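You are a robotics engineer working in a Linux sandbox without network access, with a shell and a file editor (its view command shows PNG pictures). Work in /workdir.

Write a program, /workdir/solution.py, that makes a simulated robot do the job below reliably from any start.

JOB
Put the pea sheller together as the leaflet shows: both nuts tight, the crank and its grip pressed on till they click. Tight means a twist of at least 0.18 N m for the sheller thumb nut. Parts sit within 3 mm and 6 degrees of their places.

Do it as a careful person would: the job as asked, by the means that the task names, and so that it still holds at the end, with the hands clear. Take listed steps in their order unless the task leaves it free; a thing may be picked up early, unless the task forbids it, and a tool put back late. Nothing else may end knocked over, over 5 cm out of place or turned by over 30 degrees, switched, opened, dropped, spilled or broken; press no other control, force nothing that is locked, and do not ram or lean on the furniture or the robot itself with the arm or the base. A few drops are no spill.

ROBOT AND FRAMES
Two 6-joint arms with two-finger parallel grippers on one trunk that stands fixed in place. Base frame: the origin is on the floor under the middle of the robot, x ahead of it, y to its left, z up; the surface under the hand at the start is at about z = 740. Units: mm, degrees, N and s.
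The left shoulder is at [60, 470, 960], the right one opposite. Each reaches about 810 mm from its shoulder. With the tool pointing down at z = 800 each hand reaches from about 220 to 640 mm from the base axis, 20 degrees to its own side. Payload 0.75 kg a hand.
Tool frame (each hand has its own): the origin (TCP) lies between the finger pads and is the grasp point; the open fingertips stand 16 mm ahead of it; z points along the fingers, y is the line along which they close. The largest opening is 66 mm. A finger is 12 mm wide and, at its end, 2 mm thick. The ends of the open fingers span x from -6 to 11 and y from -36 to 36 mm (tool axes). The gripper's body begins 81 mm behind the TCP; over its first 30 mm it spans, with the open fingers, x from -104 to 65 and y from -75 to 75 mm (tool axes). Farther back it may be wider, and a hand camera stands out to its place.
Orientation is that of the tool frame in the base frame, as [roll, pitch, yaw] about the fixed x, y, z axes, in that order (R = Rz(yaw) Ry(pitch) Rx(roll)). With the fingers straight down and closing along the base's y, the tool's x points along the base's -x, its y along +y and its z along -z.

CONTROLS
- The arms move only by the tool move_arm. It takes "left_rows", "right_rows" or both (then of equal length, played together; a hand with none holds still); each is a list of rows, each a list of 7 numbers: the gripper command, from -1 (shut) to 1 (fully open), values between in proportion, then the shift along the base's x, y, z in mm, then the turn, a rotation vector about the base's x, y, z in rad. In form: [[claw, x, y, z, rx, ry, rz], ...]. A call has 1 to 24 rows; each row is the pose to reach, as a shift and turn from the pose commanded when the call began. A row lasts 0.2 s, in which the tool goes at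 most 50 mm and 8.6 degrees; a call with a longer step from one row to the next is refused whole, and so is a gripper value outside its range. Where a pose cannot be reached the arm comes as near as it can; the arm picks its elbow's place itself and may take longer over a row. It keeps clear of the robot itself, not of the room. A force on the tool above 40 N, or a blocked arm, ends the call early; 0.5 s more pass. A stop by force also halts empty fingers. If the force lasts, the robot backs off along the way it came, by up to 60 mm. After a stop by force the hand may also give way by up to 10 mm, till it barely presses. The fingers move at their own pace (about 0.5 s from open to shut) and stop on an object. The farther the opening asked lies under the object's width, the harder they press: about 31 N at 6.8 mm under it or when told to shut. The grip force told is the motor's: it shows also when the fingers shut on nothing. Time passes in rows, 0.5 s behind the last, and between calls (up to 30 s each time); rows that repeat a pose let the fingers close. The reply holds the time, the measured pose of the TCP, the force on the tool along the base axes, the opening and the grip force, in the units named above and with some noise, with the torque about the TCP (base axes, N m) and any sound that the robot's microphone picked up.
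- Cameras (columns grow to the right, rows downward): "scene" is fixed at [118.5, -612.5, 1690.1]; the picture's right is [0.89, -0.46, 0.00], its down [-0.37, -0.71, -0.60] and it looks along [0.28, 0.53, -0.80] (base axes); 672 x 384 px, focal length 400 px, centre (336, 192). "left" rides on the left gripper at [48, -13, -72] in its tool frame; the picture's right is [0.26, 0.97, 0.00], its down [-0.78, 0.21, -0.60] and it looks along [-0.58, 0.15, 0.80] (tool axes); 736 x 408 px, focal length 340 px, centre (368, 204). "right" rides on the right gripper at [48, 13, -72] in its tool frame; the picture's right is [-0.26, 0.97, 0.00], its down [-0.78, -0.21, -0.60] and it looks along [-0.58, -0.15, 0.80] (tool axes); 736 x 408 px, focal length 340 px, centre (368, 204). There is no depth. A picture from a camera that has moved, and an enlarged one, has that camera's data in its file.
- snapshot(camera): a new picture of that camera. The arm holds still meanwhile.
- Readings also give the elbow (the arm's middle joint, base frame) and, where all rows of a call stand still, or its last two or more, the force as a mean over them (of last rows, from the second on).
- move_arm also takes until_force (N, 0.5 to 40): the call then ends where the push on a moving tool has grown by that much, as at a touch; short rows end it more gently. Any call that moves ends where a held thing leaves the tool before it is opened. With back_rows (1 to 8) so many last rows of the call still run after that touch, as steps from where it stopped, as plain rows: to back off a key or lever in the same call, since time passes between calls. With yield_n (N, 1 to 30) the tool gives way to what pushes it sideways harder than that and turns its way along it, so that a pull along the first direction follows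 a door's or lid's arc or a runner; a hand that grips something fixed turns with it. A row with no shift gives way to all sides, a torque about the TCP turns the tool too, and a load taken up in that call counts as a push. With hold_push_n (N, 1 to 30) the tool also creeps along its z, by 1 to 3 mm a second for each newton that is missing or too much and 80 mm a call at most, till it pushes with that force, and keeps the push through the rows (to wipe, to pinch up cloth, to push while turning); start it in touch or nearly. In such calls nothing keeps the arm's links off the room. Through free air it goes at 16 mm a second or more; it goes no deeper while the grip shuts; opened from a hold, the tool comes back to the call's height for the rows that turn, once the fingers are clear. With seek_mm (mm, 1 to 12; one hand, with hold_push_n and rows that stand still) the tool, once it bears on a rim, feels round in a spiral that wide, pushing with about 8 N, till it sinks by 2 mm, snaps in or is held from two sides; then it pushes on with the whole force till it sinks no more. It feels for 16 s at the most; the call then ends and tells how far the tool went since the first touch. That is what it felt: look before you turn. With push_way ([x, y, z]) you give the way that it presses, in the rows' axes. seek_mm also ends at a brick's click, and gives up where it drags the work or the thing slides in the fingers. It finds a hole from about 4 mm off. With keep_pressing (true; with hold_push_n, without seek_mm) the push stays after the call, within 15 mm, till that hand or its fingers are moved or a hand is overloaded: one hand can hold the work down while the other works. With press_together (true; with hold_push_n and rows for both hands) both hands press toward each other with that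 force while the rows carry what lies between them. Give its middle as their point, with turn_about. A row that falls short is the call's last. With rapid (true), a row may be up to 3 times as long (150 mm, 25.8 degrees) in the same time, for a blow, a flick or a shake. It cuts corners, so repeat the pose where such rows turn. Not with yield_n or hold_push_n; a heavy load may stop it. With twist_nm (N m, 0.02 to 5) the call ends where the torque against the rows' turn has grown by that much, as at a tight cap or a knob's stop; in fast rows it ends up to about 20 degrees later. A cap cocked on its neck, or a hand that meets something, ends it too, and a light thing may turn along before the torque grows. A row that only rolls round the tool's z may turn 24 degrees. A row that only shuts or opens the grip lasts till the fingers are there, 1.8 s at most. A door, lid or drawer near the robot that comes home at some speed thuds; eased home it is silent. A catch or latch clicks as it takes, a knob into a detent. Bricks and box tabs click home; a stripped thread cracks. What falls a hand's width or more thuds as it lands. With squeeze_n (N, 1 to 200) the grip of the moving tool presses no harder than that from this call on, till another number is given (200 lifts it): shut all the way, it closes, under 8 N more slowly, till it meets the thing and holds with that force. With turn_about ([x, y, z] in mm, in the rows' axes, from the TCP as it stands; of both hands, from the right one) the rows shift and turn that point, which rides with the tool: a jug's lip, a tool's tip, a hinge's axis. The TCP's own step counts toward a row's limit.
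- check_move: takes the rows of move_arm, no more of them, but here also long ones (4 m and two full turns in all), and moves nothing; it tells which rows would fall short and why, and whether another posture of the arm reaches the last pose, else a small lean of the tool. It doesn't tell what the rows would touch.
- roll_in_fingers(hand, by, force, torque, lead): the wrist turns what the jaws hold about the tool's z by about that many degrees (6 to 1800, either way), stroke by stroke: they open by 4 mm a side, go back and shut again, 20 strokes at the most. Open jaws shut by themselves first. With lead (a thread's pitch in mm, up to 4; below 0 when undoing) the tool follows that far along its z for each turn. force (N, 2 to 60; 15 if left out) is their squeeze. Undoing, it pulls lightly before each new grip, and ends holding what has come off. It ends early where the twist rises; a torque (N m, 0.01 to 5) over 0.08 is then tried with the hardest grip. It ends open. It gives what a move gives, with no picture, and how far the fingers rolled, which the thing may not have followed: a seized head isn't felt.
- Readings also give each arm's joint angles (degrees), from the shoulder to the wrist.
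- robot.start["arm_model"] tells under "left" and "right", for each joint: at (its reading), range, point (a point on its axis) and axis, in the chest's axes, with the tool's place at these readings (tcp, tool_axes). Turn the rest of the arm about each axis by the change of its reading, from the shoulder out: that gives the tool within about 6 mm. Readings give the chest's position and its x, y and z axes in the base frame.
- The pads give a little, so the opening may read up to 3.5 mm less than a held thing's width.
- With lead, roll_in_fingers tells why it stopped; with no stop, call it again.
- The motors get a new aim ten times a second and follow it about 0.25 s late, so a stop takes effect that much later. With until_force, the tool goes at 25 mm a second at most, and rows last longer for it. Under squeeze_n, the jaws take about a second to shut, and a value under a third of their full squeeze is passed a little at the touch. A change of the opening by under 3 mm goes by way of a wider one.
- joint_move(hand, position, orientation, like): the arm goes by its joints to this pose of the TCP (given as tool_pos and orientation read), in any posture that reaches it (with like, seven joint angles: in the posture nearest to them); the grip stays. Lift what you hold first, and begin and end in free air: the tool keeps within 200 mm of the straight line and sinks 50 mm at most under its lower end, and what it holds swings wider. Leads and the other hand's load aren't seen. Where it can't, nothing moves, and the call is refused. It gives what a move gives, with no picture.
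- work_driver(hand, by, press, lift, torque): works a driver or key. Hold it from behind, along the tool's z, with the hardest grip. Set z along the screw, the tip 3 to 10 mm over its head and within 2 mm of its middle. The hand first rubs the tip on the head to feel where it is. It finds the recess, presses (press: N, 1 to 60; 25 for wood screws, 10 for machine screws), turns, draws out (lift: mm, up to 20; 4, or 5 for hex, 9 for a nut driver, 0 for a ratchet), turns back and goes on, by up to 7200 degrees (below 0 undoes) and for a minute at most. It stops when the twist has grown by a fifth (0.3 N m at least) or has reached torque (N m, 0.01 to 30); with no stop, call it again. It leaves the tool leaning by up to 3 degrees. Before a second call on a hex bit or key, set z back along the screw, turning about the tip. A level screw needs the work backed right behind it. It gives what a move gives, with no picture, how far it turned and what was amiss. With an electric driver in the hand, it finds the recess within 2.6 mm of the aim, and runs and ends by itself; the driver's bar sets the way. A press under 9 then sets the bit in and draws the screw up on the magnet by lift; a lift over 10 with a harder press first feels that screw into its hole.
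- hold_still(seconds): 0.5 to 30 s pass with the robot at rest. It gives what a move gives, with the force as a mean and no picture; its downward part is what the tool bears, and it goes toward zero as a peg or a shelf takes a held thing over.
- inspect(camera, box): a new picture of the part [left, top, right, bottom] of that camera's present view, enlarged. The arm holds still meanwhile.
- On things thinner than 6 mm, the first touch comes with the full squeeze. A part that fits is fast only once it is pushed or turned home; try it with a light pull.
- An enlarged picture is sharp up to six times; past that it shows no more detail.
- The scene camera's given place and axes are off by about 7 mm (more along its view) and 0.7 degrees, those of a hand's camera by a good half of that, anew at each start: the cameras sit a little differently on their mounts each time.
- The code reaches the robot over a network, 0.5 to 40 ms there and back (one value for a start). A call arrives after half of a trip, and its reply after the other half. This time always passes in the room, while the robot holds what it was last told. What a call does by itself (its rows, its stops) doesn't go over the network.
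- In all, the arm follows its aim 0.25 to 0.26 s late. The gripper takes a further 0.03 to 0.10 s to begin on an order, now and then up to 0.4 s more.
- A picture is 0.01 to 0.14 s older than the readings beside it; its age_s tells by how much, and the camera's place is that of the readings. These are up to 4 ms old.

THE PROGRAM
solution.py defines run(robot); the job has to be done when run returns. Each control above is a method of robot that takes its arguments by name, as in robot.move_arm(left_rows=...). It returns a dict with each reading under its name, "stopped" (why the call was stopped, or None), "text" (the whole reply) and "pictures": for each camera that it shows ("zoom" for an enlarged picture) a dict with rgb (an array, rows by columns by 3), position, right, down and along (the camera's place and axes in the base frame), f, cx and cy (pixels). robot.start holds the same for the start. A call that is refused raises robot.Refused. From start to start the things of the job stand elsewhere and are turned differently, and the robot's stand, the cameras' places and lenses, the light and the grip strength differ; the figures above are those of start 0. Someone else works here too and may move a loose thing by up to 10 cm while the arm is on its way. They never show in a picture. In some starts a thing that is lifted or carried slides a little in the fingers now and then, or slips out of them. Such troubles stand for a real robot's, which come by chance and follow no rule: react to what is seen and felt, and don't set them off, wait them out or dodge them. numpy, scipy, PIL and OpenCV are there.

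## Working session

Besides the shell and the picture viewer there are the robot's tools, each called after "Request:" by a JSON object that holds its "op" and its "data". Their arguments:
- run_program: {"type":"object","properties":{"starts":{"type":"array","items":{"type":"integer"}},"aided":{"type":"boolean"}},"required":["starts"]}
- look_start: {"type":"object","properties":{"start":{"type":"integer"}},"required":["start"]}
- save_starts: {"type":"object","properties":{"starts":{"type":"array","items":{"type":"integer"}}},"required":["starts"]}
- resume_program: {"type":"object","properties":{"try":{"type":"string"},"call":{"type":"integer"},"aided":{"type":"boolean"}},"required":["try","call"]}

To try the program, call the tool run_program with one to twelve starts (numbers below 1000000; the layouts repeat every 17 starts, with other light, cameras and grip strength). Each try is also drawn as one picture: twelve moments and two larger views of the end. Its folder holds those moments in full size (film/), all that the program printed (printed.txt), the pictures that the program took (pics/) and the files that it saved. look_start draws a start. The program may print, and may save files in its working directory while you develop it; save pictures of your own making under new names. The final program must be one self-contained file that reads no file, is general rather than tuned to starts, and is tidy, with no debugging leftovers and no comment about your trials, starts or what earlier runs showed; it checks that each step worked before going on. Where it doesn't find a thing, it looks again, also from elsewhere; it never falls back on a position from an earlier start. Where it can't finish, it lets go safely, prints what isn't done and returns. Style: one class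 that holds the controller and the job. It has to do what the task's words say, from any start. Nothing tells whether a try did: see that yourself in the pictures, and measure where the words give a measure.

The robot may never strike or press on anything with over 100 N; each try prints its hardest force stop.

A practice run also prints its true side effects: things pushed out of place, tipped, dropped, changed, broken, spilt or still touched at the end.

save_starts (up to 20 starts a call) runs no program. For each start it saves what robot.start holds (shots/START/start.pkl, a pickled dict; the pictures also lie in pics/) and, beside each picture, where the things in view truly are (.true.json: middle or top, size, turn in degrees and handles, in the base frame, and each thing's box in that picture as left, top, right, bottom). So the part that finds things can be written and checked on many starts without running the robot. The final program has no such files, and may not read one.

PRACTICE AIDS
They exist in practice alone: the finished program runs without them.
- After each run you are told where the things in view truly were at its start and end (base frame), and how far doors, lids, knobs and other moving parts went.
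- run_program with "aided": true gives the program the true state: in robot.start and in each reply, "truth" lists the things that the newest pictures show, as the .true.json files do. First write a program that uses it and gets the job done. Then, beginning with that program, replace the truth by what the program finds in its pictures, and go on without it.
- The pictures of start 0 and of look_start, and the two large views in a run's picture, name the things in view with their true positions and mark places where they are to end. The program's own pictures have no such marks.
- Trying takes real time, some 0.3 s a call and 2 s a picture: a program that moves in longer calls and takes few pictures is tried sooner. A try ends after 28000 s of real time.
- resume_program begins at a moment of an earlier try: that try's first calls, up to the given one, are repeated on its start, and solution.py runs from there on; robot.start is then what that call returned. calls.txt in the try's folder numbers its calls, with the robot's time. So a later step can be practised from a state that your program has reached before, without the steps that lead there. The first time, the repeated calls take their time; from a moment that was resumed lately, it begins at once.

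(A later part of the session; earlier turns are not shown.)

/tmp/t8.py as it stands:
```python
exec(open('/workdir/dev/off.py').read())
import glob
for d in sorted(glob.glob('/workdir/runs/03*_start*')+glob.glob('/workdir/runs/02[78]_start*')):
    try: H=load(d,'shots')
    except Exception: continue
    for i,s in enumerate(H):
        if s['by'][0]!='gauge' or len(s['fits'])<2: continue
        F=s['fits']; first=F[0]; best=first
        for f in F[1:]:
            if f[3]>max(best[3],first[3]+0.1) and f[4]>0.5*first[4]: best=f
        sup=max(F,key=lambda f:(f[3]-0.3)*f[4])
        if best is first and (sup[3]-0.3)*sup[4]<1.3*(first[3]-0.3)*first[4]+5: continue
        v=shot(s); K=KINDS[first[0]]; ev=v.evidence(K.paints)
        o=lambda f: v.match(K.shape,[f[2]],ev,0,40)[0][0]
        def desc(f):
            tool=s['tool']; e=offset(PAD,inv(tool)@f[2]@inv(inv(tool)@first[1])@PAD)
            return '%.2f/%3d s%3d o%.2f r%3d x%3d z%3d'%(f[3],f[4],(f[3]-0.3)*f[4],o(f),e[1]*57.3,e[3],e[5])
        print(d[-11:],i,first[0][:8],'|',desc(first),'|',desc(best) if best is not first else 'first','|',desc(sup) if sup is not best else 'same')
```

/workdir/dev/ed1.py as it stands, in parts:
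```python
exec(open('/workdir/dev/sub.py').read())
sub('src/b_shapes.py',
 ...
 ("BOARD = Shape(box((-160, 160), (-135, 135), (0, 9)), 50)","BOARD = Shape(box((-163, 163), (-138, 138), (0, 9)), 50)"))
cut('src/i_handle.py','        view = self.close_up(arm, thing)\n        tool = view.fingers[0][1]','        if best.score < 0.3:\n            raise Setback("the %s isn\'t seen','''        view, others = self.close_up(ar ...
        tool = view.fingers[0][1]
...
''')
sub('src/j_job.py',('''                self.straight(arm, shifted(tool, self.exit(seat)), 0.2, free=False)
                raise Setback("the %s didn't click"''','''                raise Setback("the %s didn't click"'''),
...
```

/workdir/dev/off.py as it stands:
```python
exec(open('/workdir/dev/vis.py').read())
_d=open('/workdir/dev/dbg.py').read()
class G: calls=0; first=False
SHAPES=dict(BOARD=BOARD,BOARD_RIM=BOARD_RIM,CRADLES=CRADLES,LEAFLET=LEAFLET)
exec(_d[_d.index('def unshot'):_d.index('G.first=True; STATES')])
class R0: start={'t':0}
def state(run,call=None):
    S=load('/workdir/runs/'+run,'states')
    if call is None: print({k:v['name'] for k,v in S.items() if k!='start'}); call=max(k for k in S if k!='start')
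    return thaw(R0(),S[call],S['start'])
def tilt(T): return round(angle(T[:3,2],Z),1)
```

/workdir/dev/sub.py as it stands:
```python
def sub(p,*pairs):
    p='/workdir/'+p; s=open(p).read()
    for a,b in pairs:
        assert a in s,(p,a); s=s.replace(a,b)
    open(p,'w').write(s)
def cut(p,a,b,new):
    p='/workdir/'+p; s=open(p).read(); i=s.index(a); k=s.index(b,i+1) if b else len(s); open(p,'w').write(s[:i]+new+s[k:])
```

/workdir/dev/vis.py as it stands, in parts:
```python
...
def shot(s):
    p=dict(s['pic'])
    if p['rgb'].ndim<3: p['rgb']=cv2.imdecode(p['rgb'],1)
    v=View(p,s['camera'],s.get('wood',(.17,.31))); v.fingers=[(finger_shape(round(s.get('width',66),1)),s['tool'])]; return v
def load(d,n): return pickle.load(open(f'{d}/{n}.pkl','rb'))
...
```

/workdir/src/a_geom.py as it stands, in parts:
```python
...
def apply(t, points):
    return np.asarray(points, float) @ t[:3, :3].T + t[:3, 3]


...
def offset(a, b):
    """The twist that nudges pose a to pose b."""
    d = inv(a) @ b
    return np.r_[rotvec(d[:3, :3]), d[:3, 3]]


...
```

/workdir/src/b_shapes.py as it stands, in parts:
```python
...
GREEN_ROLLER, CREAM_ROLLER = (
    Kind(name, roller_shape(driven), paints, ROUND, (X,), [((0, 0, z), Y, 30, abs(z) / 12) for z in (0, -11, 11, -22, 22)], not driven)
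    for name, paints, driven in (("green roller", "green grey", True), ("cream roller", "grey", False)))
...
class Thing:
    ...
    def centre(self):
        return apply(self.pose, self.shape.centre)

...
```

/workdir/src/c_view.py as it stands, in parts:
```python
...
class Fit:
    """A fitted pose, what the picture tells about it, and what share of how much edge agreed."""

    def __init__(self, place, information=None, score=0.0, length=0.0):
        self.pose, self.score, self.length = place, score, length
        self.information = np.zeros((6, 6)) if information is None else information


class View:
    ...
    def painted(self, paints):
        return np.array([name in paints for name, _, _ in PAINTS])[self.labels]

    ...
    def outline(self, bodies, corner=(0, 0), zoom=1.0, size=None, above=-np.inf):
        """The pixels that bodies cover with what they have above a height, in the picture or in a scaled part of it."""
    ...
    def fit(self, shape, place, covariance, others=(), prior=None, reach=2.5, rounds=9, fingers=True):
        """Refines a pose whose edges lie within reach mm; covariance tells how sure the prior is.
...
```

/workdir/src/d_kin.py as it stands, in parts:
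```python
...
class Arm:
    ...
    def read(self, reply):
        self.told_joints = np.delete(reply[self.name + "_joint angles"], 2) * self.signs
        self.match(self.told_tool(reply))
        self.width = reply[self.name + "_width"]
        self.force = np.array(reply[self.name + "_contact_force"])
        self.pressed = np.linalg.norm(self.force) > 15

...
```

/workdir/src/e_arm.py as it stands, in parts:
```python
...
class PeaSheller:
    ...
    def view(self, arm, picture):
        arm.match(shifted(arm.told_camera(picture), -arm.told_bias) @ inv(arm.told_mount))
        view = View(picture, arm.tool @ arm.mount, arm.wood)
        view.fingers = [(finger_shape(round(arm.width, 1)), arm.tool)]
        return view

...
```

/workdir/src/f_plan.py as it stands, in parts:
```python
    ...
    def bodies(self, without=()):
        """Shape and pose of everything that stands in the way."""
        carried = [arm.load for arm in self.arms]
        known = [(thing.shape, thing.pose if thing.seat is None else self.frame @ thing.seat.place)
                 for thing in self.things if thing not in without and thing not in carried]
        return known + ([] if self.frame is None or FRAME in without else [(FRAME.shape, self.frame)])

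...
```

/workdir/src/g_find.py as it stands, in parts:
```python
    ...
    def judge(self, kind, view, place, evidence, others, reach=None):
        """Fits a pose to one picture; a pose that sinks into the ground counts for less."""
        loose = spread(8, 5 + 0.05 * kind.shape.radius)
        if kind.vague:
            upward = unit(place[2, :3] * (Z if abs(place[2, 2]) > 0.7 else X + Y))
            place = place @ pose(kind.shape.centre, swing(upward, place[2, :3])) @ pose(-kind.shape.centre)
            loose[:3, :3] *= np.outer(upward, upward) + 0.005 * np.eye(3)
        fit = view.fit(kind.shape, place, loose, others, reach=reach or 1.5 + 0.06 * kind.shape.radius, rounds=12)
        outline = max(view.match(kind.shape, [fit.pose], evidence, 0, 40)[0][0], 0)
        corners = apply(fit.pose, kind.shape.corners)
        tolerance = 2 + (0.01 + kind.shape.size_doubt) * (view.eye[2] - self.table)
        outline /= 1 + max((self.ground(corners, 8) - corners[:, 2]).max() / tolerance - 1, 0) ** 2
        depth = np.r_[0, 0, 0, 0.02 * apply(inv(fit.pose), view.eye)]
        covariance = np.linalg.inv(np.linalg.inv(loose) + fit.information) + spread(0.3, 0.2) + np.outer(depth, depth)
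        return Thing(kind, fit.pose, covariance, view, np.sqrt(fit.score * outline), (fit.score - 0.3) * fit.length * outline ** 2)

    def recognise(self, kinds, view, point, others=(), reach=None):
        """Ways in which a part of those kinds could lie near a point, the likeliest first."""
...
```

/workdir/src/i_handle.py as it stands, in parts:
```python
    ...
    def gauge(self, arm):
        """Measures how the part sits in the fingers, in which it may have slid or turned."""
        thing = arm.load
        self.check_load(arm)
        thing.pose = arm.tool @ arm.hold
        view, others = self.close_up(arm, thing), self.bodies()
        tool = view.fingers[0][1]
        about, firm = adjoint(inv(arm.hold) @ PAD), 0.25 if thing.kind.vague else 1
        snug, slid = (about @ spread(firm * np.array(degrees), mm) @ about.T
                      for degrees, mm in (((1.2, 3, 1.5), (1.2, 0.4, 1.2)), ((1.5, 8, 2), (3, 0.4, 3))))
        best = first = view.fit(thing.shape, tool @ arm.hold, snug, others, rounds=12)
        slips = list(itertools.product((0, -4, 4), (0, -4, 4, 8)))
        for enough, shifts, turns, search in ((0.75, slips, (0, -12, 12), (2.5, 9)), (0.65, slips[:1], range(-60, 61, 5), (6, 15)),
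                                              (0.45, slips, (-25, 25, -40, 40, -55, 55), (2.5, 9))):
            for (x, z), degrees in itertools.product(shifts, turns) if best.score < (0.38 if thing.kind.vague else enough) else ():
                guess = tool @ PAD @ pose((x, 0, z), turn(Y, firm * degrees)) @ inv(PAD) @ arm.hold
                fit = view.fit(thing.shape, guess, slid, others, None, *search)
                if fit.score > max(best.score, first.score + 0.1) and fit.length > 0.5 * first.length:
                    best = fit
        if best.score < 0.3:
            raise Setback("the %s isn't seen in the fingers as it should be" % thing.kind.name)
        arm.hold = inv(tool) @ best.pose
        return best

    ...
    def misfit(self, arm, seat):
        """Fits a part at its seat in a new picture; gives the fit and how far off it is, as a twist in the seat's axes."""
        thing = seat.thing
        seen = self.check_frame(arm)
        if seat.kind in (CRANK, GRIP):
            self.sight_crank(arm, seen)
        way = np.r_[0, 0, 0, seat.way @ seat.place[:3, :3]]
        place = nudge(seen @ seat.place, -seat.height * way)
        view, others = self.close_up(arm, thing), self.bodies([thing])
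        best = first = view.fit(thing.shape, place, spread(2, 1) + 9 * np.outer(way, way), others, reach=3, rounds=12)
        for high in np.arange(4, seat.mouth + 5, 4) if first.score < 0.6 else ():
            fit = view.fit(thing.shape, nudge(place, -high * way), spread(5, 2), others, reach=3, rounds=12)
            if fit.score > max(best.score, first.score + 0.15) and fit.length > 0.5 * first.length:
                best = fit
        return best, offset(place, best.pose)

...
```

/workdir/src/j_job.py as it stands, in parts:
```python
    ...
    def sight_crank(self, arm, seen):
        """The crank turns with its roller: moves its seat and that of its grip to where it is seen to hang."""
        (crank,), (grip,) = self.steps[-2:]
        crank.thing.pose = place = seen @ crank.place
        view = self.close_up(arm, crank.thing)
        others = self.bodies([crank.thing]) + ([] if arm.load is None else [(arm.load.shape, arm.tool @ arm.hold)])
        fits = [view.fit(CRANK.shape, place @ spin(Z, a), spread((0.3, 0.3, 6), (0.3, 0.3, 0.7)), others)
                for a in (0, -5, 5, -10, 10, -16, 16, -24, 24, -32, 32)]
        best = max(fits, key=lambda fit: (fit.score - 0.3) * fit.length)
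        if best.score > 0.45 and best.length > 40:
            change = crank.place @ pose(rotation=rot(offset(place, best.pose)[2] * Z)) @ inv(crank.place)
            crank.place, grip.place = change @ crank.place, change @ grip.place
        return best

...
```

```bash
cd /workdir && cat > /tmp/e1.py <<'EOF'
exec(open('/workdir/dev/sub.py').read())
sub('src/c_view.py',('''    """A fitted pose, what the picture tells about it, and what share of how much edge agreed."""
''','''    """A fitted pose, what the picture tells about it, and what share of how much edge agreed.

    Support is the length of edge that agreed beyond what chance would give."""
'''),('''        self.pose, self.score, self.length = place, score, length
''','''        self.pose, self.score, self.length, self.support = place, score, length, (score - 0.3) * length
'''))
sub('src/g_find.py',('''        """Fits a pose to one picture; a pose that sinks into the ground counts for less."""''',
'''        """Fits a pose to one picture; a pose that lacks its main paint or sinks into the ground counts for less."""'''),
('''        corners = apply(fit.pose, kind.shape.corners)
        tolerance''','''        inside = (view.outline([(kind.shape, fit.pose)]) > 0) & (evidence > 0)
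        outline *= view.painted(kind.paints[:1])[inside].sum() > 0.25 * inside.sum()
        corners = apply(fit.pose, kind.shape.corners)
        tolerance'''),
('''(fit.score - 0.3) * fit.length * outline ** 2)''','''fit.support * outline ** 2)'''))
sub('src/j_job.py',('''key=lambda fit: (fit.score - 0.3) * fit.length)''','''key=lambda fit: fit.support)'''))
EOF
python3 /tmp/e1.py; cat dev/vis.py | head -40; timeout 500 python3 /tmp/t8.py 2>&1 | tail -70
```

```text
import os; os.environ['OMP_NUM_THREADS']='1'
import pickle,sys,json,glob,time
for _f in sorted(glob.glob('/workdir/src/*.py'))[:1]: pass
exec(compile(''.join(open(f).read() for f in sorted(glob.glob('/workdir/src/*.py'))),'/workdir/solution.py','exec'))
np.set_printoptions(precision=2,suppress=True,linewidth=170)
from PIL import Image
def campose(p): return pose(p['position'],orthonormal(np.array([p['right'],p['down'],p['along']]).T))
def mkview(p): return View(p,campose(p))
def draw(v,items,others=(),sc=1,flip=True,crop=None,txt=None,gain=1):
    im=cv2.resize(np.clip(v.rgb*float(gain),0,255).astype(np.uint8),None,fx=sc,fy=sc,interpolation=cv2.INTER_CUBIC if sc>=1 else cv2.INTER_AREA).copy()
    cols=[(255,0,0),(0,255,0),(255,255,0),(255,0,255),(0,255,255)]
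    for k,(s,T) in enumerate(items):
        P,t,w,_=v.visible(s,T,[o for o in list(others)+list(items) if o[1] is not T],most=5000,fingers=False)
        for u in v.project(apply(T,P)): cv2.circle(im,tuple((((u+.5)*sc-.5)*16).astype(int)),12,cols[k%5],-1,cv2.LINE_AA,4)
    if crop is not None:
        s,T=items[0]; c=(v.project(apply(T,s.centre))*sc).astype(int); im=cv2.getRectSubPix(im,crop,(float(np.clip(c[0],crop[0]/2,max(crop[0]/2,im.shape[1]-crop[0]/2))),float(np.clip(c[1],crop[1]/2,max(crop[1]/2,im.shape[0]-crop[1]/2)))))
    if flip: im=im[::-1,::-1].copy()
    if txt: cv2.putText(im,txt,(3,14),0,0.5,(255,255,255),1,cv2.LINE_AA)
    return im
def sheet(ims,nc,out='/workdir/v/a.png'):
    h=max(i.shape[0] for i in ims); w=max(i.shape[1] for i in ims)
    M=np.zeros((h*((len(ims)+nc-1)//nc),w*nc,3),np.uint8)
    for k,i in enumerate(ims): M[k//nc*h:k//nc*h+i.shape[0],k%nc*w:k%nc*w+i.shape[1]]=i
    Image.fromarray(M).save(out)
class FakeRobot:
    def __init__(s,n): s.start=pickle.load(open(f'/workdir/shots/{n}/start.pkl','rb'))
KINDS={k.name:k for k in KIT}
def shot(s):
    p=dict(s['pic'])
    if p['rgb'].ndim<3: p['rgb']=cv2.imdecode(p['rgb'],1)
    v=View(p,s['camera'],s.get('wood',(.17,.31))); v.fingers=[(finger_shape(round(s.get('width',66),1)),s['tool'])]; return v
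def load(d,n): return pickle.load(open(f'{d}/{n}.pkl','rb'))
exec(open('/workdir/dev/truth.py').read().split('if __name__')[0])
028_start33 217 spring | 0.53/ 73 s 16 o0.14 r -1 x  0 z  0 | 0.68/ 92 s 35 o0.27 r  0 x  0 z  0 | same
028_start35 184 spring | 0.40/101 s 10 o0.42 r  0 x  0 z  0 | 0.54/100 s 24 o0.42 r -6 x  0 z  0 | same
028_start37 139 spring | 0.50/ 91 s 18 o0.49 r  0 x  0 z  0 | 0.62/ 90 s 28 o0.46 r -2 x  0 z -1 | 0.62/ 92 s 29 o0.46 r -3 x  0 z -1
028_start37 161 white pe | 0.35/475 s 23 o0.43 r  0 x  0 z  0 | 0.48/442 s 79 o0.50 r  0 x  3 z  6 | same
028_start37 230 spring | 0.58/ 69 s 19 o0.05 r  0 x  0 z  1 | 0.75/ 69 s 30 o0.26 r  0 x  2 z  0 | same
028_start38 162 yellow h | 0.52/265 s 57 o0.35 r  0 x -1 z  0 | 0.70/250 s 99 o0.37 r  0 x -1 z  3 | 0.68/277 s104 o0.34 r  0 x  6 z  3
028_start38 164 yellow h | 0.56/270 s 69 o0.13 r  0 x  0 z  0 | 0.67/260 s 95 o0.15 r  0 x  0 z  3 | same
028_start38 211 spring | 0.46/ 96 s 15 o0.37 r  0 x  0 z  0 | 0.56/ 98 s 25 o0.31 r -6 x  0 z  0 | same
028_start38 213 spring | 0.43/102 s 13 o0.29 r  0 x  0 z  0 | 0.54/ 92 s 22 o0.34 r  8 x  0 z -1 | same
028_start38 218 spring | 0.46/103 s 16 o0.56 r  0 x  0 z  0 | first | 0.54/111 s 27 o0.53 r -8 x  1 z -3
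028_start38 294 crank | 0.38/205 s 16 o0.62 r  0 x  0 z  0 | 0.68/186 s 71 o0.64 r  4 x  0 z -1 | same
028_start40 113 spring | 0.47/ 90 s 14 o0.51 r  0 x  0 z  0 | 0.64/ 99 s 33 o0.45 r -7 x  0 z  0 | same
028_start41 100 spring | 0.43/100 s 13 o0.41 r  0 x  0 z  0 | 0.61/ 95 s 29 o0.39 r -2 x  0 z  0 | same
028_start41 133 bearing  | 0.51/432 s 91 o0.25 r  0 x  0 z  1 | 0.76/454 s210 o0.57 r  0 x  5 z -3 | same
028_start41 173 spring | 0.52/ 66 s 14 o0.10 r  0 x  0 z  0 | 0.64/ 62 s 21 o0.07 r  3 x -2 z  5 | 0.63/ 64 s 21 o0.06 r  3 x  0 z  1
028_start46 106 spring | 0.37/ 90 s  6 o0.28 r  0 x  0 z  0 | 0.51/ 94 s 19 o0.41 r-20 x  4 z  0 | same
028_start46 107 spring | 0.43/ 97 s 13 o0.43 r  0 x  0 z  0 | 0.54/ 86 s 20 o0.33 r -2 x -4 z  5 | same
028_start46 110 spring | 0.36/ 85 s  4 o0.18 r  0 x  0 z  0 | 0.63/103 s 33 o0.33 r -8 x  3 z  2 | same
028_start46 129 yellow h | 0.45/477 s 71 o0.39 r -2 x  0 z  0 | 0.72/497 s208 o0.57 r  0 x  4 z  3 | same
028_start46 139 bearing  | 0.35/408 s 18 o0.32 r-11 x  1 z -1 | 0.83/343 s181 o0.39 r-18 x  0 z -1 | 0.82/348 s182 o0.39 r-18 x  0 z  0
028_start46 149 bearing  | 0.41/378 s 42 o0.41 r-14 x  0 z -1 | 0.81/354 s180 o0.46 r-18 x  1 z -1 | same
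028_start46 152 bearing  | 0.20/355 s-37 o0.38 r  1 x  0 z  0 | 0.66/268 s 97 o0.56 r-17 x  2 z -1 | same
028_start46 189 green ro | 0.30/558 s  0 o0.44 r  1 x  0 z -2 | 0.81/512 s263 o0.50 r-11 x  0 z -1 | same
028_start46 202 green ro | 0.36/538 s 29 o0.49 r  0 x  0 z -2 | 0.81/515 s263 o0.51 r-11 x  0 z  0 | 0.81/523 s265 o0.51 r-11 x  0 z  0
028_start46 212 green ro | 0.31/543 s  5 o0.45 r  1 x  0 z -2 | 0.81/543 s274 o0.53 r-10 x  0 z  0 | same
028_start46 236 green ro | 0.28/543 s-13 o0.45 r  0 x  0 z  0 | 0.79/555 s271 o0.45 r 13 x  2 z -1 | same
028_start46 238 green ro | 0.31/571 s  6 o0.24 r  0 x  0 z  0 | 0.76/537 s249 o0.30 r 18 x  0 z  0 | 0.76/542 s250 o0.30 r 18 x  0 z  0
028_start46 239 green ro | 0.20/535 s-55 o0.10 r  1 x  0 z  1 | 0.36/525 s 29 o0.16 r 21 x -6 z -6 | same
028_start46 260 green ro | 0.68/538 s203 o0.50 r  0 x  0 z -1 | 0.80/546 s271 o0.50 r  0 x -1 z -1 | 0.79/552 s272 o0.50 r  0 x -1 z -1
028_start46 262 green ro | 0.37/614 s 43 o0.35 r  4 x  0 z  0 | 0.79/576 s283 o0.36 r 13 x  0 z  0 | 0.79/582 s285 o0.36 r 13 x  0 z  0
028_start46 287 green ro | 0.33/531 s 14 o0.49 r -2 x  0 z -1 | 0.83/498 s262 o0.51 r-16 x  0 z  0 | 0.83/501 s263 o0.52 r-16 x  0 z  0
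028_start46 288 green ro | 0.48/503 s 89 o0.48 r-14 x  0 z  1 | 0.80/550 s272 o0.45 r-21 x  1 z  0 | same
028_start46 349 cream ro | 0.10/535 s-105 o0.05 r  1 x  0 z  0 | first | 0.12/302 s-55 o0.14 r 52 x -1 z  5
028_start46 372 cream ro | 0.19/543 s-60 o0.05 r -1 x  0 z  0 | first | 0.21/511 s-45 o0.09 r-40 x  4 z  3
030_start42 105 white pe | 0.47/475 s 81 o0.54 r -4 x  0 z -1 | 0.66/450 s160 o0.55 r  0 x -1 z  0 | same
030_start42 151 cream ro | 0.51/403 s 84 o0.33 r  1 x  2 z  1 | 0.72/343 s145 o0.31 r  0 x  5 z  1 | 0.72/345 s145 o0.32 r  0 x  5 z  1
030_start43 203 yellow h | 0.49/370 s 70 o0.25 r  1 x  0 z  0 | 0.63/382 s127 o0.25 r  0 x  0 z  2 | same
030_start43 303 spring | 0.33/108 s  2 o0.20 r  0 x  0 z  0 | 0.51/117 s 25 o0.51 r  3 x  3 z  1 | 0.51/118 s 25 o0.51 r  2 x  3 z  1
030_start43 351 crank | 0.53/287 s 65 o0.14 r  0 x -1 z  1 | 0.66/260 s 93 o0.13 r -1 x  0 z  0 | same
030_start44 180 yellow h | 0.43/392 s 51 o0.24 r  0 x  0 z  0 | 0.58/207 s 57 o0.29 r 71 x  5 z  6 | 0.48/407 s 74 o0.26 r  0 x  0 z  1
030_start44 182 yellow h | 0.59/212 s 61 o0.29 r  0 x  0 z  0 | 0.70/175 s 69 o0.30 r  8 x  1 z  8 | 0.64/207 s 69 o0.28 r  0 x  0 z -2
030_start44 185 yellow h | 0.34/175 s  7 o0.33 r  0 x  0 z  0 | 0.59/187 s 54 o0.33 r -6 x  1 z  0 | 0.59/225 s 64 o0.35 r-11 x  1 z -3
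030_start45 137 yellow h | 0.64/367 s124 o0.46 r -1 x  0 z  1 | 0.74/392 s172 o0.49 r  0 x -2 z  2 | same
030_start45 208 pod guid | 0.42/730 s 88 o0.33 r  1 x  0 z  3 | 0.64/724 s243 o0.39 r  0 x -2 z  7 | same
030_start48 151 white pe | 0.49/420 s 81 o0.52 r  0 x  0 z  0 | 0.62/430 s136 o0.56 r  0 x  0 z  3 | 0.62/432 s136 o0.56 r  0 x  0 z  2
030_start48 253 pod guid | 0.23/794 s-54 o0.47 r -6 x  0 z  0 | 0.65/794 s276 o0.60 r  2 x  2 z  4 | same
030_start48 260 bridge | 0.40/265 s 25 o0.33 r -2 x -1 z  1 | 0.77/247 s115 o0.38 r  1 x -1 z  5 | 0.76/251 s116 o0.39 r  1 x -1 z  5
030_start49 142 white pe | 0.45/457 s 69 o0.56 r -1 x  0 z -1 | 0.60/460 s139 o0.58 r  0 x -1 z -1 | same
030_start49 156 yellow h | 0.53/447 s102 o0.50 r  0 x  0 z  0 | 0.69/455 s176 o0.54 r  0 x  0 z -2 | same
030_start50 108 white pe | 0.47/465 s 79 o0.52 r  0 x  0 z  1 | 0.70/462 s184 o0.59 r  0 x  0 z  7 | same
030_start50 124 yellow h | 0.35/407 s 22 o0.38 r  2 x  0 z  1 | 0.69/385 s150 o0.42 r  0 x  0 z  5 | same
030_start53 193 yellow h | 0.36/485 s 29 o0.44 r  0 x  0 z  0 | 0.65/472 s165 o0.47 r  0 x  1 z  3 | same
030_start53 240 bearing  | 0.56/424 s110 o0.45 r  0 x  0 z  1 | 0.67/421 s156 o0.44 r  5 x -2 z  4 | same
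030_start53 242 bearing  | 0.65/408 s144 o0.47 r  3 x -1 z  0 | 0.79/430 s209 o0.49 r -7 x  2 z -4 | 0.78/436 s210 o0.49 r -7 x  2 z -4
030_start63 249 thumb nu | 0.72/210 s 87 o0.60 r  0 x  0 z  0 | 0.83/207 s110 o0.60 r  2 x  0 z  0 | 0.83/210 s111 o0.60 r  2 x  0 z  0
031_start57 204 spring | 0.38/ 91 s  6 o0.49 r  0 x  0 z  0 | 0.55/ 97 s 24 o0.34 r -7 x  0 z  2 | same
031_start57 225 yellow h | 0.41/285 s 32 o0.29 r  0 x  0 z  0 | 0.58/280 s 78 o0.32 r -1 x  0 z  2 | 0.58/292 s 80 o0.33 r  0 x -1 z  3
031_start58 115 bearing  | 0.58/430 s119 o0.48 r  0 x  0 z  0 | 0.69/478 s187 o0.51 r -1 x  0 z  0 | same
031_start60 214 yellow h | 0.55/520 s130 o0.49 r  0 x  0 z  0 | 0.68/272 s102 o0.47 r 67 x  5 z  4 | 0.56/520 s132 o0.49 r  0 x  0 z  1
031_start60 216 yellow h | 0.00/  0 s  0 o0.40 r  0 x  0 z  0 | 0.90/ 27 s 16 o0.36 r 15 x  5 z  8 | same
031_start60 217 yellow h | 0.00/  0 s  0 o0.36 r  0 x  0 z  0 | 0.76/ 25 s 11 o0.42 r -1 x -4 z  3 | same
031_start60 219 yellow h | 0.53/222 s 52 o0.37 r  1 x  0 z  0 | 0.67/277 s102 o0.47 r-13 x  1 z-10 | same
031_start60 267 pressure | 0.24/242 s-13 o0.29 r  0 x -1 z  0 | 0.72/289 s120 o0.65 r  0 x -3 z -7 | same
031_start60 329 crank | 0.51/253 s 52 o0.59 r  0 x -1 z  1 | first | 0.60/254 s 75 o0.57 r  0 x -1 z  2
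031_start61 175 yellow h | 0.36/347 s 19 o0.21 r  2 x  0 z  0 | 0.59/192 s 55 o0.17 r 66 x  7 z -3 | 0.56/352 s 91 o0.23 r  0 x  0 z  3
031_start61 213 green ro | 0.60/407 s121 o0.36 r  3 x  0 z  0 | 0.72/430 s180 o0.37 r  5 x  0 z  0 | same
031_start64 191 yellow h | 0.35/487 s 24 o0.47 r  0 x  1 z  0 | 0.52/482 s104 o0.49 r  0 x  0 z  2 | same
031_start65 282 white pe | 0.47/235 s 40 o0.33 r -5 x  0 z  1 | 0.71/227 s 93 o0.37 r  1 x -3 z  3 | same
031_start65 285 white pe | 0.62/412 s133 o0.52 r -1 x  0 z  0 | 0.79/397 s195 o0.53 r  0 x -1 z  0 | same
031_start65 287 white pe | 0.57/400 s108 o0.46 r  0 x  0 z  1 | 0.76/397 s184 o0.48 r  0 x  0 z  5 | same
```

```bash
cd /workdir && cat > /tmp/e2.py <<'EOF'
exec(open('/workdir/dev/sub.py').read())
sub('src/i_handle.py',('''        slips = list(itertools.product((0, -4, 4), (0, -4, 4, 8)))
''','''        slips, to_beat = list(itertools.product((0, -4, 4), (0, -4, 4, 8))), first.support
'''),('''                if fit.score > max(best.score, first.score + 0.1) and fit.length > 0.5 * first.length:
                    best = fit
        if best.score < 0.3:
''','''                support = fit.support - 0.4 * np.degrees(np.linalg.norm(offset(first.pose, fit.pose)[:3]))
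                if fit.score > first.score + 0.1 and support > to_beat:
                    best, to_beat = fit, support
        if best.score < 0.3 or best.length < 40:
'''),('''            if fit.score > max(best.score, first.score + 0.15) and fit.length > 0.5 * first.length:
''','''            if fit.score > first.score + 0.15 and fit.support > best.support:
'''))
EOF
python3 /tmp/e2.py; cat > /tmp/t9.py <<'EOF'
exec(open('/workdir/dev/off.py').read())
H=load('runs/031_start65','shots')
j=state('031_start65',None)
for i in (53,66,312):
    s=H[i]; v=shot(s); print(i,s['by'],s['point'])
    j.things=[]
    for kinds in ([GREEN_ROLLER],[CREAM_ROLLER]):
        f=j.recognise(kinds,v,s['point'],j.bodies())
        print('  ',kinds[0].name,[(round(t.merit,2),round(t.support),t.centre.round()) for t in f[:2]])
EOF
python3 /tmp/t9.py; grep -n "roll \|SETBACK\|thumb" runs/031_start55/o.txt | grep -v "back " | cut -c1-220 | sed -n 1,70p
```

```text
{361: 'surveyed', 414: 'white pea catcher', 463: 'yellow hull catcher', 491: 'bearing fork', 527: 'bearing fork', 560: 'green roller', 603: 'cream roller', 1236: 'leave', 1237: 'end'}
53 ['scan', 'sweep_table', 'survey'] [632.19 495.76 754.08]
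   green roller [(np.float64(0.0), 0, array([552., 478., 766.])), (np.float64(0.0), 0, array([551., 502., 766.]))]
   cream roller [(np.float64(0.74), 188, array([552., 490., 766.]))]
66 ['scan', 'sweep_table', 'survey'] [551.35 501.73 766.13]
   green roller [(np.float64(0.0), 0, array([552., 500., 767.])), (np.float64(0.0), 0, array([552., 476., 767.]))]
   cream roller [(np.float64(0.74), 171, array([552., 488., 767.]))]
312 ['<genexpr>', 'prepare', 'fit_part'] [550.31 475.52 766.43]
   green roller [(np.float64(0.0), 0, array([551., 477., 766.])), (np.float64(0.0), 0, array([551., 501., 767.]))]
   cream roller [(np.float64(0.77), 191, array([551., 489., 766.]))]
159:===== [607 767s] thumb nut cpu 177 wall 1320
160:[611 774s] prepare thumb nut left at [355.2 230.1 758.1] moved [-0.  -0.7  0.3] tilt 0.5 m 0.83 w 26.6 way [ 0.  0. -1.] spot None v 206
168:[633 800s] misfit thumb nut 0.81 259 [ 0.1  0.8 -0.   0.2 -0.2  0.5]  v 212
170:[642 814s] roll 310 False J6 154.39 at [-62.3  19.8 174.8] tilt 0.2 F [-0.4 -0.5  3.9] M [0.16, 0.15, 0.05] w 25.2 20.7
172:[650 827s] roll 310 False J6 154.18 at [-62.1  19.7 173.9] tilt 0.2 F [ 0.6 -0.2  1.2] M [0.02, 0.03, 0.02] w 25.7 21.1
174:[658 839s] roll 310 False J6 154.1 at [-62.3  19.7 173.7] tilt 0.1 F [-1.4  0.8  0.3] M [0.12, -0.01, 0.03] w 26.0 21.7
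176:[666 852s] roll 310 False J6 154.47 at [-62.2  19.8 173.5] tilt 0.2 F [-0.8  0.2  1.2] M [0.26, 0.05, 0.01] w 26.0 20.9
178:[674 864s] roll 310 False J6 154.17 at [-62.5  19.5 171.4] tilt 0.2 F [-0.7  1.1  1.1] M [0.02, 0.11, 0.05] w 25.2 21.0
180:[682 876s] roll 310 False J6 154.15 at [-62.2  20.2 170.3] tilt 0.2 F [ 0.5  0.5 -0.7] M [0.06, 0.06, 0.06] w 26.1 21.0
182:[690 889s] roll 310 False J6 153.82 at [-62.6  19.3 170.5] tilt 0.0 F [0.  1.2 1.6] M [0.0, 0.21, 0.13] w 26.0 20.8
184:[698 899s] roll 310 True J6 -129.01 at [-56.   18.7 170.8] tilt 0.9 F [ 4.7 -9.8 -1.8] M [0.01, 0.15, -0.24] w 23.8 21.1
186:[709 914s] roll 60 True J6 -101.26 at [-58.2  15.7 170.8] tilt 0.3 F [ 0.5 -2.1 -6.1] M [0.11, 0.26, -0.1] w 24.3 20.5
188:[715 918s] misfit thumb nut 0.68 259 [ 0.5  2.6 -0.  -0.1 -0.2  0.6]  v 215
189:===== [715 918s] thumb nut cpu 181 wall 1516
190:[719 926s] prepare thumb nut right at [308.5 -88.6 749. ] moved [ 0.4 -0.5  0.2] tilt 1.1 m 0.85 w 26.6 way [-0.3  0.  -1. ] spot None v 216
198:[746 954s] misfit thumb nut 0.73 226 [ 0.7  0.3  0.  -0.  -0.2 -0.2]  v 222
200:[754 969s] roll 310 False J6 154.0 at [ 62.1  20.5 176.7] tilt 0.3 F [ 2.3 -2.8  5.5] M [0.15, 0.11, 0.06] w 25.6 20.7
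202:[763 982s] roll 310 False J6 154.13 at [ 61.8  20.  174.9] tilt 0.3 F [ 1.  -1.   3.7] M [0.02, 0.1, 0.03] w 25.4 20.9
204:[771 995s] roll 310 False J6 154.24 at [ 61.5  19.2 174.9] tilt 0.3 F [-0.1  1.   2.2] M [-0.06, 0.03, 0.02] w 25.7 21.0
206:[779 1007s] roll 310 False J6 154.49 at [ 61.3  18.7 172.3] tilt 0.1 F [-0.3  1.9  4.4] M [0.07, 0.03, 0.08] w 25.8 20.7
208:[787 1020s] roll 310 False J6 154.41 at [ 61.4  19.2 171.7] tilt 0.1 F [ 1.6 -2.8  5.7] M [0.17, 0.0, 0.03] w 25.4 20.9
210:[795 1033s] roll 310 False J6 153.93 at [ 62.   19.6 172.5] tilt 0.1 F [-1.7  3.3 -0.3] M [-0.14, 0.04, 0.01] w 25.5 21.4
212:[803 1046s] roll 310 False J6 154.37 at [ 61.8  20.  172.6] tilt 0.2 F [ 0.6 -0.4  3.6] M [0.09, 0.08, 0.05] w 26.0 21.3
215:[811 1058s] roll 310 True J6 -39.35 at [ 67.2   4.4 173.3] tilt 1.6 F [ 0.6 -2.9  7.1] M [0.08, 0.0, -0.03] w 0.0 16.7
218:[823 1072s] roll 60 True J6 -114.97 at [ 49.5  31.2 168.6] tilt 1.8 F [ 1.6 -0.7  0.3] M [0.04, 0.05, -0.03] w 0.3 16.4
221:[828 1077s] SETBACK the frame isn't where it was v 224 ['install', 'verify', 'misfit', 'check_frame']
224:[834 1083s] misfit thumb nut 0.69 263 [ 1.9 -1.5  0.1 -3.1  1.8 -0.3]  v 227
227:[837 1088s] SETBACK the frame isn't where it was v 228 ['install', 'tighten', 'check_frame']
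230:[843 1096s] misfit thumb nut 0.71 263 [ 1.9 -1.4  0.1 -2.2  1.1 -0.3]  v 231
233:[846 1101s] SETBACK the frame isn't where it was v 232 ['install', 'tighten', 'check_frame']
236:[852 1108s] misfit thumb nut 0.7 263 [ 1.9 -1.3  0.  -2.2  0.9 -0.5]  v 235
239:[855 1113s] SETBACK the frame isn't where it was v 236 ['install', 'tighten', 'check_frame']
242:[861 1120s] misfit thumb nut 0.69 260 [ 2.2 -1.5 -0.  -2.6 -0.4 -0.7]  v 239
244:[870 1132s] roll 310 True J6 -139.56 at [ 64.7  18.2 170.1] tilt 0.4 F [ 5. -8.  2.] M [0.1, 0.22, -0.17] w 24.6 21.2
246:[881 1146s] roll 60 False J6 -95.48 at [ 67.5   6.2 172.8] tilt 0.8 F [-13.3   8.   -1.7] M [-0.09, 0.01, -0.01] w 7.1 20.9
248:[885 1152s] SETBACK the arm was stopped: stopped in row 2 (left hand): the held thing left the tool; the commanded pose is now the measured one v 240 ['install', 'tighten', 'wind_back', 'relax', 'play']
251:[891 1157s] misfit thumb nut 0.7 259 [ 2.3 -1.2 -0.   0.1  0.3 -0.3]  v 243
253:[899 1168s] roll 310 True J6 -135.38 at [ 60.2  20.7 169.4] tilt 0.3 F [-2.2  1.1  1.9] M [-0.08, -0.28, -0.04] w 25.4 20.6
255:[910 1182s] roll 60 False J6 -95.99 at [ 63.5  17.1 170.7] tilt 1.3 F [-2.7  1.9 -1.3] M [-0.08, -0.02, 0.25] w 25.4 20.7
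257:[916 1186s] misfit thumb nut 0.71 257 [ 1.5  2.4 -0.  -0.3 -0.1  0.2]  v 246
```

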